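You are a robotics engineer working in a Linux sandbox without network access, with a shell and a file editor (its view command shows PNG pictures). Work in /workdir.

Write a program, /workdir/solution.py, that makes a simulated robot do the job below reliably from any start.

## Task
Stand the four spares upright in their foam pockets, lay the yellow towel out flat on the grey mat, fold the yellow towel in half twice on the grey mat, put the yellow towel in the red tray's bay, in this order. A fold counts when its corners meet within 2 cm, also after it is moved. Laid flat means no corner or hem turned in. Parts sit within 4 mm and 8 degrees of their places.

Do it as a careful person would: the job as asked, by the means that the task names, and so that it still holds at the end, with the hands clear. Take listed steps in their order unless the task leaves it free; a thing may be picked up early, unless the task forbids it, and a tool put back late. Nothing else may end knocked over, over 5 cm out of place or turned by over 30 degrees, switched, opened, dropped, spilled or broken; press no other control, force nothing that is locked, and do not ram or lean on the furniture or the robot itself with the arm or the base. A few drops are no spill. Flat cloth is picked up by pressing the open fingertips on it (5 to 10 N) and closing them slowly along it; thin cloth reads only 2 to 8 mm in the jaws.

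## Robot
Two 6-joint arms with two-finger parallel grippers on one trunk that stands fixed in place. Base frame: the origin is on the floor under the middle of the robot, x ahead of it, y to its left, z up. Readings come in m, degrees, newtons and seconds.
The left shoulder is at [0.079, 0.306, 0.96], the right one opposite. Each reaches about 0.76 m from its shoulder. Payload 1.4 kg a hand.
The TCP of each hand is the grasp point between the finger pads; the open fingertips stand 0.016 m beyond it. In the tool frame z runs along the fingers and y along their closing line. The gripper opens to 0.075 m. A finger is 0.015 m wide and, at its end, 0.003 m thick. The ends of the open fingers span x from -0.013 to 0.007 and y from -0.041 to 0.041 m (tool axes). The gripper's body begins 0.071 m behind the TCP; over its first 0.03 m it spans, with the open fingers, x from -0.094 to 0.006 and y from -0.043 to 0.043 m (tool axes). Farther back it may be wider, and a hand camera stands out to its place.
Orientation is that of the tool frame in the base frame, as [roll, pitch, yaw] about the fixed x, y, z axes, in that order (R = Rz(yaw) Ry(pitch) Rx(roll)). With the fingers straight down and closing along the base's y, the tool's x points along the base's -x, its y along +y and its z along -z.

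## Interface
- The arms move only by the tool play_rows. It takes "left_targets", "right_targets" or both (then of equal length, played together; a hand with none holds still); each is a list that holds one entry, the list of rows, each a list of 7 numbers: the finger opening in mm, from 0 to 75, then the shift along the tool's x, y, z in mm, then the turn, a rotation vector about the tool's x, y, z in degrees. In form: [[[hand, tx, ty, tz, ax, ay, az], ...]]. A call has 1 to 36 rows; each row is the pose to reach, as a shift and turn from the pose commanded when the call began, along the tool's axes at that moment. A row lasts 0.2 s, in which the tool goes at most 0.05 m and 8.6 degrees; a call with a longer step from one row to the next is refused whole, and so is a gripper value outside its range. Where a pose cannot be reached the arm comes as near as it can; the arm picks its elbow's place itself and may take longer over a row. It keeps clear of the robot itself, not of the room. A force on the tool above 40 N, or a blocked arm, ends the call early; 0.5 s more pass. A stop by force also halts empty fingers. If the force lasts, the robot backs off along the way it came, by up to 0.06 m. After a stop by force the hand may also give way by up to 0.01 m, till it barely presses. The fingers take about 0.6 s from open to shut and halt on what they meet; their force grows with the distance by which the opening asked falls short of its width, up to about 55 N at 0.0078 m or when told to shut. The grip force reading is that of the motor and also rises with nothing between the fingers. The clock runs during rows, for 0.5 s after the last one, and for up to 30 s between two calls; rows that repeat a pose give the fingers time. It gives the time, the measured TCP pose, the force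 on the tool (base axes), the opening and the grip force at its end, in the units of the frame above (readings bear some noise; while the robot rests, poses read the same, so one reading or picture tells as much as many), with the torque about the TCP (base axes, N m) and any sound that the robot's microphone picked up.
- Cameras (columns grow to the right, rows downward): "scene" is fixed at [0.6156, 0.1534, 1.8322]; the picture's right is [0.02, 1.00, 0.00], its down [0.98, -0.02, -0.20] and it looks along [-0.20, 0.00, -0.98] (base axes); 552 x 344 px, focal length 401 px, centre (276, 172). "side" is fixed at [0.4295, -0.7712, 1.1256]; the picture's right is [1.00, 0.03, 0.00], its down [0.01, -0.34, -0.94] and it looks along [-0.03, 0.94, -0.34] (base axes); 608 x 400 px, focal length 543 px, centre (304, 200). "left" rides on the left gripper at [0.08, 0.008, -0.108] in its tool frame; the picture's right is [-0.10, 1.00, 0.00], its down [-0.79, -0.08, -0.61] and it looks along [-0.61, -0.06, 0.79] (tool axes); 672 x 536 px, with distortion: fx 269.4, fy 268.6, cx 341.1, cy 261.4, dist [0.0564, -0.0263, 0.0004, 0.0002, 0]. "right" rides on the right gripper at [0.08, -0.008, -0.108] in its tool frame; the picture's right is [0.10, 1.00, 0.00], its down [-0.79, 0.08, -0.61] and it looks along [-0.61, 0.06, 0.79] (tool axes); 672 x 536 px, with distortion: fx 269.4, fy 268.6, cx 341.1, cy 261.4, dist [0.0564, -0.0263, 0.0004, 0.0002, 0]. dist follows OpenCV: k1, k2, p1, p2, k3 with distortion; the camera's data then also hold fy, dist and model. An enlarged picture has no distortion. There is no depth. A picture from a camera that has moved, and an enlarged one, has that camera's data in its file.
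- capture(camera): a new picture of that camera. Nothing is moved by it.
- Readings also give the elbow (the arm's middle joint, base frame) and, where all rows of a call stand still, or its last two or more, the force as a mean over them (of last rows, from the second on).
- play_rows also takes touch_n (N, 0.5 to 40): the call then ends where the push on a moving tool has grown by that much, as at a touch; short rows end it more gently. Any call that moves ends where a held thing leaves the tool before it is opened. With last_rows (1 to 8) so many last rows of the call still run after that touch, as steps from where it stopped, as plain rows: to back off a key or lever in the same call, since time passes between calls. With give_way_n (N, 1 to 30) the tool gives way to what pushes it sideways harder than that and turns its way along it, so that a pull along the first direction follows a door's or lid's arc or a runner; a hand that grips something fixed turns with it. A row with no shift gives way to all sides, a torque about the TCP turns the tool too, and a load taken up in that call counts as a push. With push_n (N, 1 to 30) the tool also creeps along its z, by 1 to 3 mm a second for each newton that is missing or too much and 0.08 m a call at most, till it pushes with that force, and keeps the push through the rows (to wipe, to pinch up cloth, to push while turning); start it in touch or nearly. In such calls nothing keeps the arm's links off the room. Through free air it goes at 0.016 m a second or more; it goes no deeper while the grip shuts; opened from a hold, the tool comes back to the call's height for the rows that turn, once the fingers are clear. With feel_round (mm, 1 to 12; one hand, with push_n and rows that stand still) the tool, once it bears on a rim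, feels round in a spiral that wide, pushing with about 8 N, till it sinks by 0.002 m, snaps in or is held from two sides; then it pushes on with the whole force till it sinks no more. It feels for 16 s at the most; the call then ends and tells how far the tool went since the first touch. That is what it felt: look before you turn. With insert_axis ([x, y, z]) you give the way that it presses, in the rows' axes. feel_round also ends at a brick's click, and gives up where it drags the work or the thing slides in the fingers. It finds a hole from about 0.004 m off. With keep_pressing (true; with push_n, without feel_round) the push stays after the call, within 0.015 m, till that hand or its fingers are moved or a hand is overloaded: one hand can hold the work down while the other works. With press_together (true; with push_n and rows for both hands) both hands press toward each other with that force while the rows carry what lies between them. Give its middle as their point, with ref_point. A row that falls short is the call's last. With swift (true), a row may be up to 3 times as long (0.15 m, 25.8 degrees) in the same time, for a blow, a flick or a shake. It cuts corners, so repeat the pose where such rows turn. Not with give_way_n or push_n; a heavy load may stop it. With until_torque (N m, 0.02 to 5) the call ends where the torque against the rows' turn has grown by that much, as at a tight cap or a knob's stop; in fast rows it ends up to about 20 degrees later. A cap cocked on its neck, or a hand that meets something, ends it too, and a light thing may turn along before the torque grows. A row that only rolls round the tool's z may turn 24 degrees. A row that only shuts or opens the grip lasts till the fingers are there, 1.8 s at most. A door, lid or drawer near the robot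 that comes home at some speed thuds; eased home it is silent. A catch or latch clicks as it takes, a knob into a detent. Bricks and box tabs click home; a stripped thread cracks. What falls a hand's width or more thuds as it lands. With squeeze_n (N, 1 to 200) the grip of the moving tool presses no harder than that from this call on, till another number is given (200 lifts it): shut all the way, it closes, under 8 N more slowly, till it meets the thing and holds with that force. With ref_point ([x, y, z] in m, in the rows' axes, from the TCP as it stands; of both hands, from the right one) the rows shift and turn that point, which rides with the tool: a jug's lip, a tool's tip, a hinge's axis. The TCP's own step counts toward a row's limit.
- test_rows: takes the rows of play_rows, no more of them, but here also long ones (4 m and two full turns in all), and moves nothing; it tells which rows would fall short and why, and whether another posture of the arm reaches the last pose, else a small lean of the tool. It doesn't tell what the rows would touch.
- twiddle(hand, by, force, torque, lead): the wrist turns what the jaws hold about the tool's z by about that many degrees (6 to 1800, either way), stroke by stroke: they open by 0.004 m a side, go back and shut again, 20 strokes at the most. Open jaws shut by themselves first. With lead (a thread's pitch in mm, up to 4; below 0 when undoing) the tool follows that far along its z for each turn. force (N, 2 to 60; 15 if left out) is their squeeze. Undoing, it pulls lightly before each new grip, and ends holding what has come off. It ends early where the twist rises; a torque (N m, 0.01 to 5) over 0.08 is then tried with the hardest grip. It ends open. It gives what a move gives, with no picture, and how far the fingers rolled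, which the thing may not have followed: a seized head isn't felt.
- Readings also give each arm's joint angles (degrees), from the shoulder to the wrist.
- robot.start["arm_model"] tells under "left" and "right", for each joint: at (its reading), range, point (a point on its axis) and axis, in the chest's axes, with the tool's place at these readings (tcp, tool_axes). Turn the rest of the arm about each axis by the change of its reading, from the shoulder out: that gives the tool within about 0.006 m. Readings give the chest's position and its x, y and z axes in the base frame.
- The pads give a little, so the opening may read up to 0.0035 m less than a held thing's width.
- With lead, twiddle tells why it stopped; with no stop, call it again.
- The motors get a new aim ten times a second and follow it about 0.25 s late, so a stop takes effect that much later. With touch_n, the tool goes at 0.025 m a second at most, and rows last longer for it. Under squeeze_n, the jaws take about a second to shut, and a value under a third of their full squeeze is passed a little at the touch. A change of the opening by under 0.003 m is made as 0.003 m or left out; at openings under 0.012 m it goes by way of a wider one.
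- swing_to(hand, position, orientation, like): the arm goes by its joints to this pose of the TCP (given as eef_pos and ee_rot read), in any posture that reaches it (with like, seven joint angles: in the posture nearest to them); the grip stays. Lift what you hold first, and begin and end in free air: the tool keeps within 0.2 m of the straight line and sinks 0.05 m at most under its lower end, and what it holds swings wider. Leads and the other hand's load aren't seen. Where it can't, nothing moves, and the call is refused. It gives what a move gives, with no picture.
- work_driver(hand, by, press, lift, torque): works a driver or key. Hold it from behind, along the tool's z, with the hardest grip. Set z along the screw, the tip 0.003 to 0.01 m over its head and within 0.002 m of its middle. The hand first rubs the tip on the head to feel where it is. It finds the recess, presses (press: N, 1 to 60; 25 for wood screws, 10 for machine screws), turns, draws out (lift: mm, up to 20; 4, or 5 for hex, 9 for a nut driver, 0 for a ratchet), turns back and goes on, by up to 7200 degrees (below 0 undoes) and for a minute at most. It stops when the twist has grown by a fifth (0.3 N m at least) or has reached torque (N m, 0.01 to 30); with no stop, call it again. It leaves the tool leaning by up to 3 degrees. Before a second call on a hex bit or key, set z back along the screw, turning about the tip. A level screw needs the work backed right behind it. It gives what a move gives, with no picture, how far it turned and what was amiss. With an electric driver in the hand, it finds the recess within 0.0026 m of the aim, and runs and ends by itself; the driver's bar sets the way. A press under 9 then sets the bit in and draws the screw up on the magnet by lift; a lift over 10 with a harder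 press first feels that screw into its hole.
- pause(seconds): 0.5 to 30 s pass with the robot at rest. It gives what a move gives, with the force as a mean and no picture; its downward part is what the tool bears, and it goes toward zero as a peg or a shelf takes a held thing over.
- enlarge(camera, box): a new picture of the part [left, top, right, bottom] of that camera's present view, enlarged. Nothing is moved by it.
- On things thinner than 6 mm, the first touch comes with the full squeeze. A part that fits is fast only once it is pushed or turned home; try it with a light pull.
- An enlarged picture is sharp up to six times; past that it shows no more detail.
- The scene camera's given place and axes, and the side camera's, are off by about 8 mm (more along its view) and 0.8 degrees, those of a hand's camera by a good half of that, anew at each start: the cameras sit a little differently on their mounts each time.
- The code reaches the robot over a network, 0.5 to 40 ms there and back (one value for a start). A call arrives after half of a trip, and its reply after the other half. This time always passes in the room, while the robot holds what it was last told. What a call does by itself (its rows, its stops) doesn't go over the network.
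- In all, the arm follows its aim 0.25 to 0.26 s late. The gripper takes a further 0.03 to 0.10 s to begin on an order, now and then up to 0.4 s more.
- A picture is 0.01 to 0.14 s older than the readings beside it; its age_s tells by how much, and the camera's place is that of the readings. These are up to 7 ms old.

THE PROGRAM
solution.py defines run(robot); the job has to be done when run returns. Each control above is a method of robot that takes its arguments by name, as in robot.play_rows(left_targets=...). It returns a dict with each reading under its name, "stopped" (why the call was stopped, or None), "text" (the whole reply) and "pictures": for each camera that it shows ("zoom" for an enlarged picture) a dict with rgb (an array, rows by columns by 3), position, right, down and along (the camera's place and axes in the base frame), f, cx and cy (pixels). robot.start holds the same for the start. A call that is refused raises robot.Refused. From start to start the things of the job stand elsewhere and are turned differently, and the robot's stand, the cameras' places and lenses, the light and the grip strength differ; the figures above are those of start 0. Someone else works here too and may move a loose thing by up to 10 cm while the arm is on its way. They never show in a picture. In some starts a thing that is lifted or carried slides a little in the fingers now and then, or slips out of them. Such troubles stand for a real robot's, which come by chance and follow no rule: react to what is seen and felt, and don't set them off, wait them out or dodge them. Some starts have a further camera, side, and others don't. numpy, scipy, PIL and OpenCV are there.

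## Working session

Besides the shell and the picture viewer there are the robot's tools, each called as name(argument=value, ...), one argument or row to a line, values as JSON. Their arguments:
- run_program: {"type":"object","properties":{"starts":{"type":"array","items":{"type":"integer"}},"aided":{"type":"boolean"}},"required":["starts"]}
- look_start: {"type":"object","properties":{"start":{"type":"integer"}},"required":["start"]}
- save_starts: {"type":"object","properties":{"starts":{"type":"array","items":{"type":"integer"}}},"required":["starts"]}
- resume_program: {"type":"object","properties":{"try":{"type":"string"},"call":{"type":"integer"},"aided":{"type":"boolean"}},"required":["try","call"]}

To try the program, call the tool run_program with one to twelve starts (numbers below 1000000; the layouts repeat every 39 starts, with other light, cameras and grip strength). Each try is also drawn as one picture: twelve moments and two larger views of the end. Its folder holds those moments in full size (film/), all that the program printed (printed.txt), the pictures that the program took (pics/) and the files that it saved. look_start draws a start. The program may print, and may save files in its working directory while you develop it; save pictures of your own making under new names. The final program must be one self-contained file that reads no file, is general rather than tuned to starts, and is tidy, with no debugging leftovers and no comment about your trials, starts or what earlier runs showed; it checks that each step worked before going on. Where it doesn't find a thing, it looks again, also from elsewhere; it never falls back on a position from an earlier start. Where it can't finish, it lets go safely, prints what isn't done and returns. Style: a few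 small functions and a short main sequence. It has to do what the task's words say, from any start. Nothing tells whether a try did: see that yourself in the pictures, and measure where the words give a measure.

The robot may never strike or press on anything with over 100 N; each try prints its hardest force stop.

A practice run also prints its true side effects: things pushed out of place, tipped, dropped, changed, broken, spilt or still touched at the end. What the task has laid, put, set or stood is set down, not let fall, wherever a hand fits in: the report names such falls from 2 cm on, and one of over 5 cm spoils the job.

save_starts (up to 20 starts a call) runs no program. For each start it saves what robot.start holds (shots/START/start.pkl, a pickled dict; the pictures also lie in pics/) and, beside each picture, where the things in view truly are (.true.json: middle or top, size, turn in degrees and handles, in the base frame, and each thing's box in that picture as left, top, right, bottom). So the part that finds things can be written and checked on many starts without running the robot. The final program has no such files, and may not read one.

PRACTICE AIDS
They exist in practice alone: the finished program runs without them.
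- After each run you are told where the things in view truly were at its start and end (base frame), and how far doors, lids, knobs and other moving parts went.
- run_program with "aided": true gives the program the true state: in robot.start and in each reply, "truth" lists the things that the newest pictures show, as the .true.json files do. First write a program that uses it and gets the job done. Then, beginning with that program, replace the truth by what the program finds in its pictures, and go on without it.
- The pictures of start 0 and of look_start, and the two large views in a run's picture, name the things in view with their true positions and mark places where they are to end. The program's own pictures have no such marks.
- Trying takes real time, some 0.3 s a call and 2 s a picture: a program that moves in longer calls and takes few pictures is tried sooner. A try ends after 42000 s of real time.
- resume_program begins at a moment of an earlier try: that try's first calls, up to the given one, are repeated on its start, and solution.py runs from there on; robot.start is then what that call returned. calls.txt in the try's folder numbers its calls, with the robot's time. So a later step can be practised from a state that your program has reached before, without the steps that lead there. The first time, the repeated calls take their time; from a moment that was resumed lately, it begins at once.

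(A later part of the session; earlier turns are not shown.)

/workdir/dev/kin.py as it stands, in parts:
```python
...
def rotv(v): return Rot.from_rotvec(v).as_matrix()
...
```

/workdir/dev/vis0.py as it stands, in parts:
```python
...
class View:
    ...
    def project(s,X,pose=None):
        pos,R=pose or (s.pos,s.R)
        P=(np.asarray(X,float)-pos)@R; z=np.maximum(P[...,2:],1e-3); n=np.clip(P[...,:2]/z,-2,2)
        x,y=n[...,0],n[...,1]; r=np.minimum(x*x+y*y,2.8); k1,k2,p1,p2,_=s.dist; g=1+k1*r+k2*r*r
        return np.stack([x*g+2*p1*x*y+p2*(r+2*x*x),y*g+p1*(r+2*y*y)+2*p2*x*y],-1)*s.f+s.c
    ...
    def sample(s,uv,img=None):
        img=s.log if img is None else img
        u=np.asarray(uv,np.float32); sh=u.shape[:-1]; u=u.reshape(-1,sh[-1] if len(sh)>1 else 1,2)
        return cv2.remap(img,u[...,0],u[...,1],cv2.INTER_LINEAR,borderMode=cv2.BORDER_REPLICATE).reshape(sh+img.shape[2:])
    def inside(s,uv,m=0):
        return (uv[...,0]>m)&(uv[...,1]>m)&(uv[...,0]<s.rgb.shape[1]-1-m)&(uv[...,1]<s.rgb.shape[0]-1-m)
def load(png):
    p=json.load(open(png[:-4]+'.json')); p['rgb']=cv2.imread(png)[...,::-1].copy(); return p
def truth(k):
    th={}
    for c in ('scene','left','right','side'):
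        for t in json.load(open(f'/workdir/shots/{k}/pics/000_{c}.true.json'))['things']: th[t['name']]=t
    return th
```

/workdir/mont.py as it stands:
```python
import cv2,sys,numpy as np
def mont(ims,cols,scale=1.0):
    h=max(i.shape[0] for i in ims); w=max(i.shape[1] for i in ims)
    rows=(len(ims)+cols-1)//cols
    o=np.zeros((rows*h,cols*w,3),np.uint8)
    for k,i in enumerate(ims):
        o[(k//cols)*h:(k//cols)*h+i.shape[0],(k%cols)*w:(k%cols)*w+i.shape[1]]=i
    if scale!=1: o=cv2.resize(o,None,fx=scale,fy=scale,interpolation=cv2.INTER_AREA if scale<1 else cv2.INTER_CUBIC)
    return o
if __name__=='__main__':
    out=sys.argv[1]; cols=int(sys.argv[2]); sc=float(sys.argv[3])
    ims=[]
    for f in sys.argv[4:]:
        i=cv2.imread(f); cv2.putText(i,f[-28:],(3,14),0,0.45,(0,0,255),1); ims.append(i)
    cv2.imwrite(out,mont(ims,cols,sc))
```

```bash
cd /workdir/dev; cat >> vis0.py <<'E'
GREY,DARK,WHITE,WOOD,RED,BOARD,YELLOW,GREEN,BLUE=range(9)
def classify(v,matpts):
    uv=v.project(matpts); uv=uv[v.inside(uv)]
    f=np.dstack([v.log[...,0]-v.log[...,1],v.log[...,2]-v.log[...,1],v.log[...,1]])
    s=v.sample(uv,f); s=s[(np.abs(s[:,0]+0.06)<0.15)&(s[:,1]>-0.08)&(s[:,1]<0.4)]
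    if len(s)>10:
        s=s[s[:,2]>np.percentile(s[:,2],90)-0.45]; ref=np.median(s,0)
    else: ref=np.array([-0.05,0.08,4.9])
    v.ref=ref; v.feat=f=f-ref.astype(np.float32); a,b,l=f[...,0],f[...,1],f[...,2]
    v.label=np.select([(a>0.5)&(b>-0.6),(b<-0.6)&(a>0.05),(a<-0.4)&(b<-0.15),(b>0.18)&(a<-0.13),(a<-0.07)&(b<-0.05),(b<-0.15)&(a>0.04),l<-0.6,l>0.25],[RED,YELLOW,GREEN,BLUE,BOARD,WOOD,DARK,WHITE],GREY).astype(np.uint8)
    return v
def find_edges(v,uv,n,inner,outer,reach):
    s=np.arange(-reach-4,reach+5); P=uv[:,None]+s[None,:,None]*n[:,None]
    I=np.clip(np.rint(P),0,np.array(v.rgb.shape[1::-1])-1).astype(int); lab=1<<v.label[I[...,1],I[...,0]].astype(int)
    ok=v.inside(P,1); A=((lab&inner[:,None])>0)&ok; B=((lab&outer[:,None])>0)&ok
    col=v.sample(P,v.rgb.astype(np.float32)); g=np.zeros(lab.shape); g[:,1:-1]=np.linalg.norm(col[:,2:]-col[:,:-2],axis=2)
    good=np.zeros(lab.shape,bool); good[:,4:-4]=A[:,1:-7]&A[:,2:-6]&B[:,6:-2]&B[:,7:-1]
    sc=good*g/(1+(s/(0.7*reach+1))**2); k=np.clip(sc.argmax(1),1,len(s)-2); i=np.arange(len(k))
    g0,g1,g2=g[i,k-1],g[i,k],g[i,k+1]; d=np.clip(0.5*(g0-g2)/np.minimum(g0-2*g1+g2,-1e-3),-1,1)
    return s[k]+d,sc[i,k]>3
def bits(*c): return sum(1<<x for x in c)
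def rect_edges(c,yaw,size,z,inner,outer,eye=None,zlow=None,step=0.01):
    ex=np.array([np.cos(yaw),np.sin(yaw),0]); ey=np.array([-ex[1],ex[0],0]); out=[]
    for n,t,h,w in((ex,ey,size[0]/2,size[1]/2),(-ex,-ey,size[0]/2,size[1]/2),(ey,-ex,size[1]/2,size[0]/2),(-ey,ex,size[1]/2,size[0]/2)):
        m=np.r_[c[:2],z]+n*h
        if zlow is not None and (eye-m)@n>0: m[2]=zlow
        s=np.linspace(-w+0.004,w-0.004,int(2*w/step)); out.append(np.c_[m+s[:,None]*t,np.tile(np.r_[t,inner,outer],(len(s),1))])
    return np.vstack(out)
def align(views,model,x,sigma,reaches=(30,15,6,3)):
    x0=x=np.array(x,float); sigma=np.asarray(sigma,float)
    for reach in reaches:
        data=[]; ref=x.copy()
        for k,v in enumerate(views):
            pose,E=model(k,x,ref); uv=v.project(E[:,:3],pose); t=v.project(E[:,:3]+1e-3*E[:,3:6],pose)-uv
            n=np.c_[-t[:,1],t[:,0]]/np.linalg.norm(t,axis=1)[:,None].clip(1e-9)
            vis=v.inside(uv,-reach)&((E[:,:3]-pose[0])@pose[1][:,2]>0.02)
            d,ok=find_edges(v,uv,n,E[:,6].astype(int),E[:,7].astype(int),reach); ok&=vis
            data.append((ok,n[ok],uv[ok]+n[ok]*d[ok,None]))
        def res(x):
            out=[]
            for k,(v,(ok,n,tg)) in enumerate(zip(views,data)):
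                pose,E=model(k,x,ref); out.append(((v.project(E[ok,:3],pose)-tg)*n).sum(1))
            return np.concatenate(out)
        r=res(x); J=np.stack([(res(x+np.eye(len(x))[i]*1e-5)-r)/1e-5 for i in range(len(x))],1); dx=np.zeros(len(x))
        for sc in (0.5,0.35,0.25,0.18,0.18):
            e=r+J@dx; c=max(0.6,reach*sc); w=1/(1+(e/c)**2)**2/(c*c*4)
            H=J.T@(J*w[:,None])+np.diag(sigma**-2); dx-=np.linalg.solve(H,J.T@(w*e)+(x+dx-x0)/sigma**2)
        x=x+dx; e=r+J@dx
    return x,np.linalg.inv(H),e
ANY=511
def world_edges(W,eye):
    return np.vstack([rect_edges(W['mat'],W['mat'][2],(0.45,0.7),0.735,bits(GREY,DARK),bits(WOOD)),
      rect_edges(W['tray'],W['tray'][2],(0.36,0.23),0.765,bits(RED),bits(GREY,WOOD,DARK),eye,0.735,0.007),
      rect_edges(W['board'],W['board'][2],(0.32,0.13),0.744,bits(BOARD),bits(GREY,WOOD,DARK))])
def matgrid(M): return np.r_[M[:2],0.735]+np.stack(np.meshgrid(np.linspace(-.21,.21,25),np.linspace(-.2,.2,25),[0]),-1).reshape(-1,3)
PAL=np.array([[128,128,128],[30,30,30],[255,255,255],[130,180,220],[0,0,255],[150,200,120],[0,220,255],[0,160,0],[255,60,0]],np.uint8)
def draw(v,pose,E,lab=False):
    im=PAL[v.label].copy() if lab else v.rgb[...,::-1].copy()
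    for u in v.project(E[((E[:,:3]-pose[0])@pose[1][:,2]>0.02),:3],pose): cv2.circle(im,(int(u[0]*16),int(u[1]*16)),16,(255,0,255),-1,cv2.LINE_AA,4)
    return im
E
cat > an3.py <<'E'
from vis0 import *
import sys; sys.path.insert(0,'..')
from mont import mont
from kin import *
np.set_printoptions(linewidth=200,suppress=True,precision=1)
ims=[]; D=[]
for k in [0,1,5,9,14,17,2,3,4,6,7,8]:
    T=truth(k); M=np.array(T['grey mat']['top']); B=T['narrow spares board']
    W={'mat':np.r_[M[:2],0],'tray':np.r_[M[:2]+[-0.025,-0.33],0],'board':np.r_[B['centre'][:2],np.radians(B['yaw']+90)]}
    v=classify(View(load(f'../shots/{k}/pics/000_scene.png')),matgrid(M))
    def model(i,x,ref): 
        W2=dict(W,board=W['board']+x[6:]); return (v.pos+x[:3],rotv(x[3:6])@v.R),world_edges(W2,v.pos)
    x,cov,e=align([v],model,np.zeros(9),[.01]*3+[.02]*3+[.0005,.0005,.01],(12,6,3,3)); W['board']=W['board']+x[6:]
    print(k,'scene',x[:3]*1000,np.degrees(x[3:6]),x[6:8]*1000,np.degrees(x[8]).round(2),len(e),np.median(np.abs(e)).round(2))
    L=pickle.load(open(f'../runs/006_start{k}/log.pkl','rb'))
    for h in('left','right'):
      for en in L:
        if not en['pics']: continue
        v=classify(View(en['pics'][h]),matgrid(M)); r=en['rep']
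        p=np.array(r[h+'_eef_pos']); R=Rot.from_euler('xyz',r[h+'_ee_rot'],degrees=True).as_matrix()
        E=world_edges(W,v.pos)
        def model(i,x,ref):
            Q=rotv(x[3:]); return (p+x[:3]+Q@(v.pos-p),Q@v.R),E
        x,cov,e=align([v],model,np.zeros(6),[.01]*3+[.06]*3,(36,24,12,6,3))
        D.append(dict(k=k,h=h,x=x,cov=cov,p=p,R=R,q=np.radians(r[h+'_joint angles'])[[0,1,3,4,5,6]],n=len(e),e=np.median(np.abs(e))))
        if k in(0,5): print('  ',h,'tool d',R.T@x[:3]*1000,'rot',np.degrees(R.T@x[3:]),'base d',x[:3]*1000,'sd',np.sqrt(np.diag(cov))[:3]*1000,len(e),np.median(np.abs(e)).round(2),np.degrees(D[-1]['q']).round())
        if k in(0,5,14) and len([d for d in D if d['k']==k and d['h']==h])==2: ims.append(draw(v,model(0,x,x)[0],E,True))
pickle.dump(D,open('poses.pkl','wb'))
cv2.imwrite('../v/a.png',mont(ims,3,0.7))
E
time python3 an3.py
```

```text
0 scene [ 3.6  4.6 -3.2] [-0.8 -1.   0. ] [-0.1  0.1] -0.25 341 0.19
   left tool d [ 6.   4.  -2.5] rot [ 1.8  0.5 -2.1] base d [-4.1  6.1  1.8] sd [0.8 0.7 0.7] 157 0.16 [ -2.  47.  68.  54.  90. -27.]
   left tool d [ 6.4 -2.2 -6.1] rot [ 1.1  1.2 -1.2] base d [-6.4 -4.4  4.9] sd [0.2 0.4 1. ] 150 0.09 [-22.  19. 112.  38.  90.  -5.]
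   left tool d [ 6.2  2.5 -1.8] rot [ 2.   0.  -2.1] base d [-4.2  5.4  1. ] sd [1.  0.3 0.7] 174 0.16 [ -9.  42.  74.  48.  91. -43.]
   left tool d [ 6.8  3.2 -2.2] rot [ 2.   0.5 -1.7] base d [-4.8  6.1  1.2] sd [0.9 0.3 0.7] 165 0.15 [ -8.  45.  69.  50.  91. -37.]
   left tool d [ 5.7  0.6 -3.1] rot [ 1.2  0.4 -1.5] base d [-5.6  1.1  3.2] sd [0.8 0.5 0.7] 162 0.23 [ -8.  41.  71.  68.  90. -13.]
   left tool d [ 8.1  1.7 -2.7] rot [ 1.6  0.2 -1.9] base d [-7.2  4.2  2.5] sd [0.2 0.4 0.4] 204 0.11 [ -6.  23. 108.  47.  90. -25.]
   left tool d [ 8.2  3.5 -2.4] rot [ 1.6 -0.3 -1.8] base d [-4.7  7.7  1.9] sd [0.8 0.5 0.4] 180 0.19 [ -2.  44.  64.  64.  90. -39.]
   left tool d [ 7.  -2.2 -0. ] rot [ 2.7  0.7 -1.6] base d [-5.9  3.  -3.1] sd [0.7 0.4 0.6] 140 0.1 [ -4.  44.  72.  33.  92. -45.]
   left tool d [ 4.   0.4 -1.3] rot [ 2.   0.5 -1.3] base d [-3.8  1.9  0.2] sd [1.1 0.3 0.5] 152 0.11 [-16.  46.  72.  40.  92. -40.]
   right tool d [-0.3 -4.   3.8] rot [-0.5  1.5  0.3] base d [ 1.2 -3.3 -4.3] sd [1.8 0.3 0.6] 154 0.14 [27. 44. 64. 52. 89. 32.]
   right tool d [-3.3 -1.3  2.6] rot [-1.3  0.9  0.7] base d [ 3.4 -1.  -2.6] sd [0.4 0.3 0.2] 138 0.12 [20. 46. 69. 64. 89. 17.]
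   right tool d [ 2.2 -0.3  3.8] rot [-1.7  0.8  1. ] base d [ 0.4 -1.5 -4.1] sd [0.9 0.2 0.3] 201 0.22 [ 25.  47.  65.  48.  92. -32.]
   right tool d [-3.7 -1.   3. ] rot [-1.1  2.3  0.3] base d [ 4.9 -0.3 -0.4] sd [1.5 0.9 0.5] 133 0.12 [13. 46. 65. 34. 90.  6.]
   right tool d [-5.7 -4.8  4.9] rot [-0.8  1.   0.5] base d [ 5.7 -4.9 -4.8] sd [0.3 0.3 0.4] 197 0.11 [32. 40. 74. 66. 91. 33.]
   right tool d [-2.2 -1.3  2.2] rot [-1.9  0.3  0.9] base d [ 2.3  0.8 -2.3] sd [0.6 0.2 0.7] 208 0.15 [ 16.  35.  87.  61.  90. -35.]
   right tool d [-3.  -0.9  1.8] rot [-1.8  1.2  0.3] base d [ 3.4  0.3 -1.2] sd [0.4 0.2 0.4] 172 0.21 [13. 30. 90. 48. 90. -7.]
   right tool d [-1.2 -4.8  2.8] rot [-1.2  0.4  0. ] base d [ 1.8 -4.6 -2.8] sd [1.8 0.4 0.3] 157 0.3 [19. 46. 60. 64. 90. 19.]
   right tool d [-3.7  0.8  3.1] rot [0.8 2.8 0.6] base d [ 4.5 -1.5 -1.1] sd [1.1 0.7 1.1] 92 0.11 [ 4. 45. 69. 36. 88. 41.]
1 scene [3.2 5.  6.4] [-0.7 -0.2 -0.7] [-0.1  0.1] 0.02 333 0.14
5 scene [ 6.3  4.5 -0.8] [-0.1  0.6 -0.3] [-0.1  0. ] -0.13 327 0.14
   left tool d [ 5.4  0.3 -0.8] rot [-1.6 -0.4  2.5] base d [-2.9 -4.6  0.6] sd [1.  0.6 0.7] 112 0.2 [-23.  46.  65.  67.  90.  39.]
   left tool d [2.8 6.6 1.4] rot [-0.2  0.8  1.3] base d [ 1.4  7.1 -0.9] sd [0.9 0.8 0.4] 162 0.16 [ -1.  22. 106.  40.  91. -34.]
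   left tool d [-1.4  5.1 -0.1] rot [-1.  -0.   2.4] base d [2.5 4.6 0. ] sd [0.8 0.6 0.4] 188 0.15 [ -4.  30.  86.  65.  91. -18.]
   left tool d [ 0.8  2.8 -0.8] rot [-1.8 -0.   2. ] base d [-2.   2.2  0.7] sd [3.1 1.  1.9] 98 0.09 [-1. 32. 86. 58. 90. 24.]
   left tool d [ 1.1  0.3 -1. ] rot [-0.5  0.9  1.2] base d [-1.1  0.4  1. ] sd [1.4 0.2 0.5] 136 0.1 [-21.  30.  96.  54.  90. -24.]
   left tool d [ 6.9  1.9 -0.7] rot [-1.1  0.4  1.9] base d [-6.2 -3.4 -0.8] sd [0.5 0.6 1.1] 126 0.34 [-36.   3. 129.  35.  90.   7.]
   left tool d [ 3.1  2.4 -0.3] rot [-1.6 -0.5  1.7] base d [-3.8 -0.8 -0.3] sd [1.4 0.5 0.9] 109 0.08 [-16.  29.  96.  46.  90.  34.]
   left tool d [ 2.8  0.1 -1.5] rot [-0.8  0.9  1.6] base d [-2.9 -0.8  1.1] sd [1.9 0.3 0.7] 125 0.19 [-24.  21. 108.  44.  90.  -7.]
   left tool d [ 1.9  2.7 -1.5] rot [-1.   0.7  1.9] base d [-3.   1.7  1.2] sd [1.2 0.4 0.6] 111 0.09 [-22.  38.  78.  56.  90.   1.]
   right tool d [ 1.  -0.4 -2.3] rot [ 0.2  2.6 -0. ] base d [-0.9  0.   2.4] sd [0.3 0.4 0.2] 124 0.1 [21. 29. 98. 56. 90. 44.]
   right tool d [ 6.2 -1.8  1. ] rot [-2.9  1.   0.3] base d [-1.3 -6.2 -1.4] sd [1.4 0.2 0.5] 228 0.44 [ 23.  39.  75.  57.  91. -38.]
   right tool d [ 4.6 -2.2  2.7] rot [-3.3  0.7 -0.1] base d [ 0.3 -5.  -2.9] sd [1.1 0.2 0.7] 238 0.38 [ 19.  36.  78.  55.  91. -43.]
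   right tool d [ 2.6 -6.   1.1] rot [-1.   2.3 -0.2] base d [-0.2 -6.5 -1. ] sd [0.3 0.2 0.2] 212 0.15 [36. 36. 86. 60. 91. 15.]
   right tool d [-0.  -1.4 -1.3] rot [-0.1  2.3 -0. ] base d [-0.3 -1.3  1.3] sd [1.3 0.3 0.2] 120 0.1 [23. 37. 84. 63. 91. 37.]
   right tool d [ 1.9 -3.7  1.2] rot [-0.8  2.9  0. ] base d [-1.4 -3.7 -1.8] sd [1.3 0.5 0.3] 132 0.19 [20. 47. 65. 56. 90. 17.]
   right tool d [ 7.8 -1.1  1.6] rot [-2.6  1.6  0.8] base d [-3.2 -6.9 -2.6] sd [0.8 0.2 0.2] 215 0.34 [ 30.  38.  82.  51.  90. -26.]
   right tool d [11.6 -3.3  4.4] rot [-2.8  1.2  0.2] base d [ -0.2 -10.7  -7.1] sd [0.8 0.2 0.4] 177 0.09 [ 33.  44.  66.  49.  90. -31.]
   right tool d [ 3.2 -3.7 -0.3] rot [-2.3  2.3 -0.1] base d [-1.3 -4.7 -0.2] sd [1.2 0.3 0.4] 158 0.2 [17. 47. 62. 60. 90. -9.]
9 scene [ 2.5  1.2 11.5] [-0.6  0.1 -0.2] [-0.1 -0. ] -0.04 281 0.13
14 scene [  3.    1.3 -10.3] [0.1 0.3 0.2] [-0.  0.] 0.01 302 0.1
17 scene [ 1.   0.4 -4.7] [-1.   0.7 -0.3] [-0.1  0.1] 0.1 331 0.19
2 scene [4.8 7.  6.1] [ 0.6 -0.4  0.4] [-0.1  0.1] -0.01 330 0.19
3 scene [-0.6  9.3  1.7] [-0.3  0.4  0.4] [-0.1 -0. ] 0.09 376 0.16
4 scene [ 4.6  6.1 25.5] [-0.3 -0.3 -0.1] [-0.1  0. ] -0.01 311 0.15
6 scene [4.2 0.3 4.1] [-0.5 -0.2 -0.4] [-0.1 -0.1] -0.07 367 0.16
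7 scene [ 1.3  1.3 -1.2] [-0.5 -0.2 -0. ] [-0.   0.1] -0.04 329 0.11
8 scene [5.9 4.  0.3] [ 0.2 -0.3 -0.3] [-0.1  0.1] 0.04 296 0.16
real	0m7.371s
user	0m6.982s
sys	0m0.325s
```

View /workdir/v/a.png

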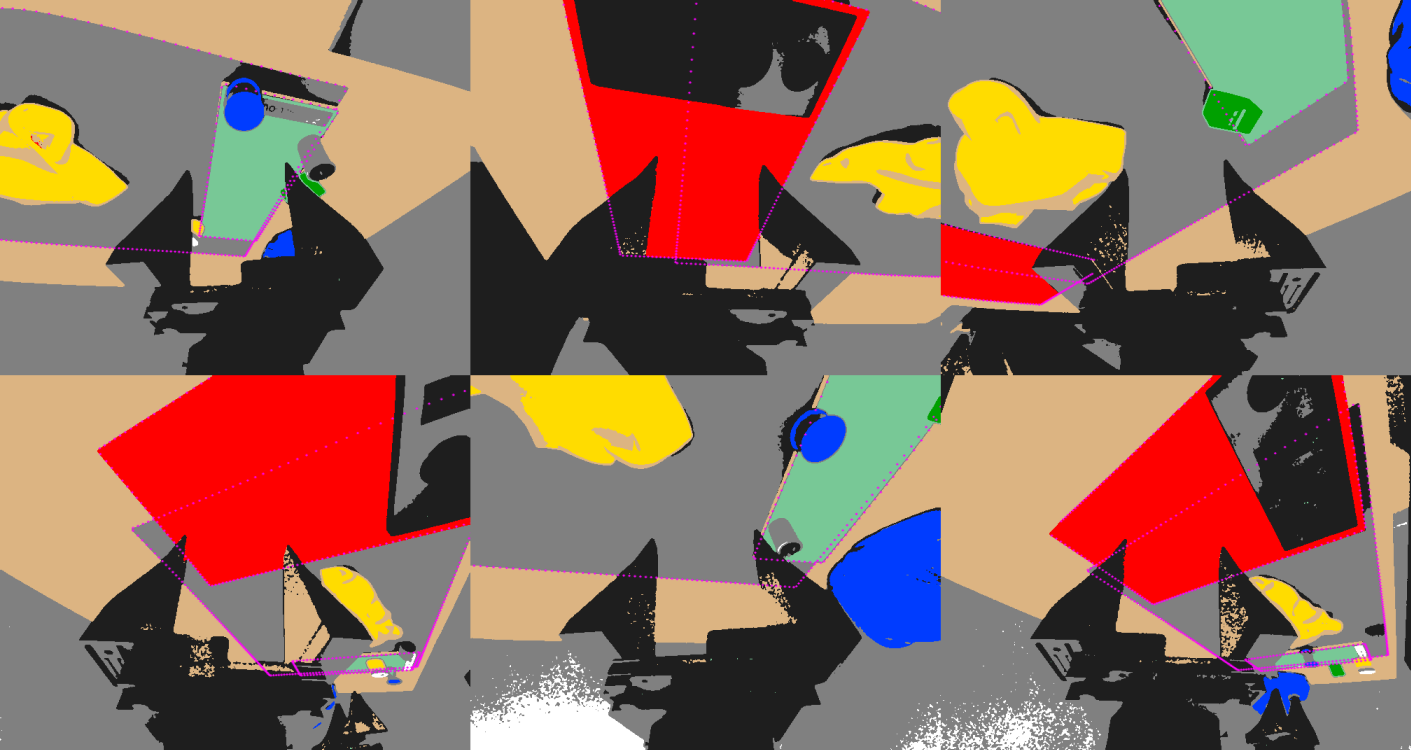

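```bash
cd /workdir; ls; ls dev runs; wc -l dev/*.py solution.py; cat dev/kin.py; cat dev/mot.py
```

```text
dev
mont.py
pics
runs
shots
solution.py
start0
v
dev:
__pycache__
an1.py
an2.py
an3.py
kin.py
mot.py
poses.pkl
vis0.py

runs:
003_start0
004_start0
005_start12
005_start19
005_start9
006_start0
006_start1
006_start14
006_start17
006_start2
006_start3
006_start4
006_start5
006_start6
006_start7
006_start8
006_start9
007_start1
007_start12
007_start19
007_start5
007_start9
008_start1
008_start12
008_start19
008_start3
008_start4
008_start9
   13 dev/an1.py
   24 dev/an2.py
   29 dev/an3.py
   31 dev/kin.py
  141 dev/mot.py
   94 dev/vis0.py
   28 solution.py
  360 total
import numpy as np
from scipy.spatial.transform import Rotation as Rot
def rotv(v): return Rot.from_rotvec(v).as_matrix()
def logr(R): return Rot.from_matrix(R).as_rotvec()
def axang(a,t):
    x,y,z=a; K=np.array([[0,-z,y],[z,0,-x],[-y,x,0]]); return np.eye(3)+np.sin(t)*K+(1-np.cos(t))*K@K
class Kin:
    def __init__(s,start,side):
        m=start['arm_model'][side]; k=[0,1,3,4,5,6]
        c=np.array(start['chest position'])
        s.at=np.radians(m['at'])[k]; s.rng=np.radians(m['range'])[k]
        s.pt=np.array(m['point'])[k]+c; s.ax=np.array(m['axis'])[k]; s.ax/=np.linalg.norm(s.ax,axis=1)[:,None]
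        s.tcp=np.array(m['tcp'])+c; s.R0=Rot.from_matrix(np.array(m['tool_axes']).T).as_matrix()
    def fk(s,q,jac=False):
        R=np.eye(3); t=np.zeros(3); P=[];A=[]
        for i in range(6):
            P.append(R@s.pt[i]+t); A.append(R@s.ax[i])
            Ri=axang(s.ax[i],q[i]-s.at[i]); t=t+R@(s.pt[i]-Ri@s.pt[i]); R=R@Ri
        p=R@s.tcp+t
        if jac:
            P=np.array(P);A=np.array(A)
            return p,R@s.R0,np.vstack([np.cross(A,p-P).T,A.T])
        return p,R@s.R0
    def ik(s,p,R,q=None):
        q=np.array(s.at if q is None else q,float)
        for _ in range(60):
            a,B,J=s.fk(q,True); e=np.r_[p-a,0.2*logr(R@B.T)]; J[3:]*=0.2
            if np.abs(e).max()<1e-4: break
            dq=np.linalg.solve(J.T@J+1e-4*np.eye(6),J.T@e); dq*=min(1,0.4/np.abs(dq).max())
            q=np.clip(q+dq,s.rng[:,0],s.rng[:,1])
        return q,np.linalg.norm(e)
import numpy as np, pickle, time
from kin import *
DOWN=np.diag([-1,1,-1.]); UP=np.array([0,0,1.])
SLACK=np.radians([0.3,1.25,0.95,0.8,0.5,0.5]); STIFF=np.array([80,80,80,10,10,10.])
def ori(yaw=0,tilt=0,roll=0):
    return rotv([0,0,np.radians(yaw)])@rotv([0,-np.radians(tilt),0])@DOWN@rotv([0,0,np.radians(roll)])
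def unit(v): return np.asarray(v,float)/np.linalg.norm(v)
LOG=open('log.txt','a',buffering=1) if __name__!='__main__' else None
def say(*a): print(*a,file=LOG)
class Arm(Kin):
    def __init__(s,start,side):
        super().__init__(start,side); s.side=side; s.read(start); s.cmd=s.pose; s.aim=s.pose
        s.open=75. if s.width>0.07 else (0. if start[side+'_gripper_force']>5 else s.width*1000)
        s.extra=np.zeros(6); s.bias=np.radians([0,0,-0.2,0,0,0])
    def read(s,r):
        h=s.side; s.pose=np.array(r[h+'_eef_pos']),Rot.from_euler('xyz',r[h+'_ee_rot'],degrees=True).as_matrix()
        s.q=s.ik(*s.pose,np.radians(r[h+'_joint angles'])[[0,1,3,4,5,6]])[0]
        s.width=r[h+'_grip_width']; s.force=np.array(r.get(h+'_mean force',r[h+'_force']))
    def plan(s,path,push):
        lag=s.ik(*s.cmd,s.q)[0]-s.q-s.extra-s.bias
        top=SLACK*[2,1.6,1.6,1.3,1.5,1.3]; lag=np.clip(lag,-top,top)
        lo,hi=np.minimum(-SLACK,lag),np.maximum(SLACK,lag); q=s.q; out=[]
        for (p,R),f in zip(path,push):
            qn,err=s.ik(p,R,q)
            if err>0.003: say('UNREACHABLE',s.side,p,round(err,4))
            lag=np.clip(lag+12*(qn-q),lo,hi); q=qn
            extra=s.fk(q,True)[2][:3].T@f/STIFF
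            out.append((s.fk(np.clip(q+lag+extra+s.bias,s.rng[:,0]+0.01,s.rng[:,1]-0.01)),extra,lag))
        return out
class Bot:
    def __init__(s,robot):
        s.r=robot; s.last=robot.start; s.arm={h:Arm(robot.start,h) for h in('left','right')} if 'arm_model' in robot.start else None
        s.log=[]; s.sc=robot.start['pictures'].get('scene'); s.truth={t['name']:t for t in robot.start.get('truth',[])}
    def pose(s,h): return s.arm[h].pose
    def show(s,tag,hs=('left','right')):
        for h in hs:
            a=s.arm[h]; p,R=a.pose; c,C=a.aim; l=s.last
            say(f"{tag} t={l['t']} {h} p={p} e={np.round((p-c)*1000,1)} r={np.degrees(logr(R@C.T)).round(1)} F={a.force} w={a.width} g={l[h+'_gripper_force']}",(l['stopped'] or '')[:70],[v for k,v in l.items() if 'out of reach' in k] or '')
    def play(s,paths,grips=None,push=None,**opt):
        n=len(next(iter(paths.values()))); plans={}
        for h,path in paths.items():
            f=push.get(h,np.zeros(3)) if push else np.zeros(3)
            plans[h]=s.arm[h].plan(path,np.broadcast_to(f,(n,3)))
        G={h:list(grips[h]) if grips and h in grips else [s.arm[h].open]*n for h in paths}
        seq={h:[] for h in paths}
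        for i in range(n):
            prev={h:(plans[h][i-1][0] if i else s.arm[h].cmd) for h in paths}
            m=max(max(np.linalg.norm(plans[h][i][0][0]-prev[h][0])/0.049,np.degrees(np.linalg.norm(logr(plans[h][i][0][1].T@prev[h][1])))/8.4) for h in paths)
            for h in paths: seq[h]+=[(c,G[h][i]) for c in s.line(prev[h],plans[h][i][0],max(1,int(np.ceil(m))))]
        n=len(next(iter(seq.values())))
        for a in range(0,n,36):
            args={}
            for h in paths:
                p0,R0=s.arm[h].cmd
                args[h+'_targets']=[[[float(g),*map(float,R0.T@(p-p0)*1000),*map(float,np.degrees(logr(R0.T@R)))] for (p,R),g in seq[h][a:a+36]]]
            s.last=s.r.play_rows(**args,**opt)
            for A in s.arm.values(): A.read(s.last)
            for h in paths:
                A=s.arm[h]; A.cmd,A.open=seq[h][a:a+36][-1]; A.aim=paths[h][-1]; A.extra=plans[h][-1][1]
                if s.last['stopped']: A.cmd=A.pose; A.extra=np.zeros(6)
                elif any(k.startswith(h+' hand out of reach') for k in s.last): A.cmd=A.fk(A.q+plans[h][-1][2]); A.extra=np.zeros(6); say('SHORT',[v for k,v in s.last.items() if 'out of reach' in k])
            s.log.append({h:dict(cmd=A.cmd,aim=A.aim,q=A.q,extra=A.extra,F=A.force,T=s.last[h+'_wrist_torque'],moved=h in paths,t=s.last['t']) for h,A in s.arm.items()})
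            pickle.dump(s.log,open('log.pkl','wb'))
            if s.last['stopped']: say('STOP',s.last['stopped']); break
        return s.last
    def line(s,a,b,n):
        w=logr(a[1].T@b[1])
        return [(a[0]+(b[0]-a[0])*k/n,a[1]@rotv(w*k/n)) for k in range(1,n+1)]
    def route(s,ways,step=0.035,turn=7):
        cur={h:s.arm[h].pose for h in ways}; out={h:[] for h in ways}
        for i in range(len(next(iter(ways.values())))):
            g={h:(np.array(w[i][0],float),(s.arm[h].aim[1] if i==0 else cur[h][1]) if w[i][1] is None else w[i][1]) for h,w in ways.items()}
            n=max(max(np.linalg.norm(g[h][0]-cur[h][0])/step,np.degrees(np.linalg.norm(logr(g[h][1].T@cur[h][1])))/turn) for h in g)
            for h in g: out[h]+=s.line(cur[h],g[h],max(1,int(np.ceil(n))))
            cur=g
        return out
    def go(s,step=0.035,grip=None,turn=7,**kw):
        ways={h:kw.pop(h) for h in('left','right') if h in kw}
        ways={h:(w if isinstance(w,list) else [w]) for h,w in ways.items()}
        if grip is not None:
            for h in ways: s.arm[h].open=grip
        return s.play(s.route(ways,step,turn),**kw)
    def fix(s,hs,tol=0.0015,n=2):
        for _ in range(n):
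            g={h:s.arm[h].aim for h in hs if np.linalg.norm(s.arm[h].aim[0]-s.arm[h].pose[0])>tol}
            if not g: break
            s.go(**g); s.show('  fix',g)
    def grip(s,hs,w,n=1,**opt):
        args={h+'_targets':[[[float(s.arm[h].open+(w-s.arm[h].open)*k/n),0,0,0,0,0,0] for k in range(1,n+1)]] for h in hs}
        s.last=s.r.play_rows(**args,**opt)
        for A in s.arm.values(): A.read(s.last)
        for h in hs:
            A=s.arm[h]; A.open=w
            if s.last['stopped']: A.cmd=A.pose; A.extra=np.zeros(6); say('STOP',s.last['stopped'])
    def cap(s,c):
        r=s.r.capture(camera=c); s.truth={t['name']:t for t in r.get('truth',[])}
        return r['pictures'][c]
    def zoom(s,X,half):
        sc=s.sc
        d=np.asarray(X)-sc['position']; z=d@sc['along']; u=sc['cx']+sc['f']*(d@sc['right'])/z; v=sc['cy']+sc['f']*(d@sc['down'])/z
        h=half*sc['f']/z
        r=s.r.enlarge(camera='scene',box=[int(max(0,u-h)),int(max(0,v-h)),int(min(552,u+h)),int(min(344,v+h))]); s.truth={t['name']:t for t in r.get('truth',[])}
        return r['pictures']['zoom']
def which(robot):
    import glob,json
    f=robot.start['pictures']['scene']['position']
    for d in glob.glob('/workdir/shots/*/pics/000_scene.json'):
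        if np.allclose(json.load(open(d))['position'],f,atol=1e-4): return int(d.split('/')[3])
def pinch(b,goals,w=30,force=7,z=0.737,n=4):
    hs=list(goals); T={h:(np.r_[p[:2],z]-R[:,2]*0.016,R) for h,(p,R) in goals.items()}
    b.go(**{h:[(p+[0,0,0.05],R),(p+[0,0,0.018],R)] for h,(p,R) in T.items()},grip=w); b.show('over',hs); b.fix(hs,0.003,1)
    b.go(**{h:(p+[0,0,0.003],R) for h,(p,R) in T.items()},step=0.008); b.show('down',hs)
    if force:
        b.play({h:[b.arm[h].aim]*2 for h in hs},push={h:np.array([[0,0,-force/2],[0,0,-force]]) for h in hs}); b.show('press',hs)
    for h in hs: b.cap(h)
    b.grip(hs,0,n); b.show('shut',hs)
    if b.last['stopped']: b.grip(hs,0,1); b.show('shut2',hs)
def towel(b,tag=''):
    b.cap('scene'); t=b.truth['yellow towel']; C=np.array(t['own_corners'])
    say('TOWEL',tag,C.tolist(),t['lies_open'],t['top_z'],[round(float(np.linalg.norm(C[i]-C[i-1])),3) for i in range(4)])
    return C
def az(a): return np.array([np.cos(np.radians(a)),np.sin(np.radians(a)),0])
def across(y,tilt):
    y=unit(y); return rotv(-y*np.radians(tilt))@np.c_[np.cross(y,-UP),y,-UP]
def seed(A,p):
    b=np.arctan2(p[1]-A.pt[0][1],p[0]-A.pt[0][0])*A.ax[0][2]
    return np.r_[b,np.radians([45,80,50,90,0])]
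def can(A,p,R,elbow=30):
    q,e=A.ik(np.asarray(p,float),R,seed(A,p))
    return e<5e-4 and q[2]>np.radians(elbow) and np.all(q>A.rng[:,0]+0.05) and np.all(q<A.rng[:,1]-0.05), q
def best(A,p,y,tmin=0):
    for t in range(tmin,46,3):
        c=[]
        for s in (1,-1):
            for tt in {t,-t}:
                R=across(s*np.asarray(y),tt); ok,q=can(A,np.asarray(p)-0.016*R[:,2],R)
                ok2,_=can(A,np.asarray(p)+[0,0,0.05]-0.016*R[:,2],R,15)
                if ok and ok2: c.append((abs(q[5])-tt*0.01,tt,R))
        if c: 
            c.sort(key=lambda x:x[0]); say('best',A.side,np.round(p,3),'tilt',c[0][1],'roll',round(np.degrees(c[0][0]))); return c[0][2]
    raise RuntimeError('no reach')
```

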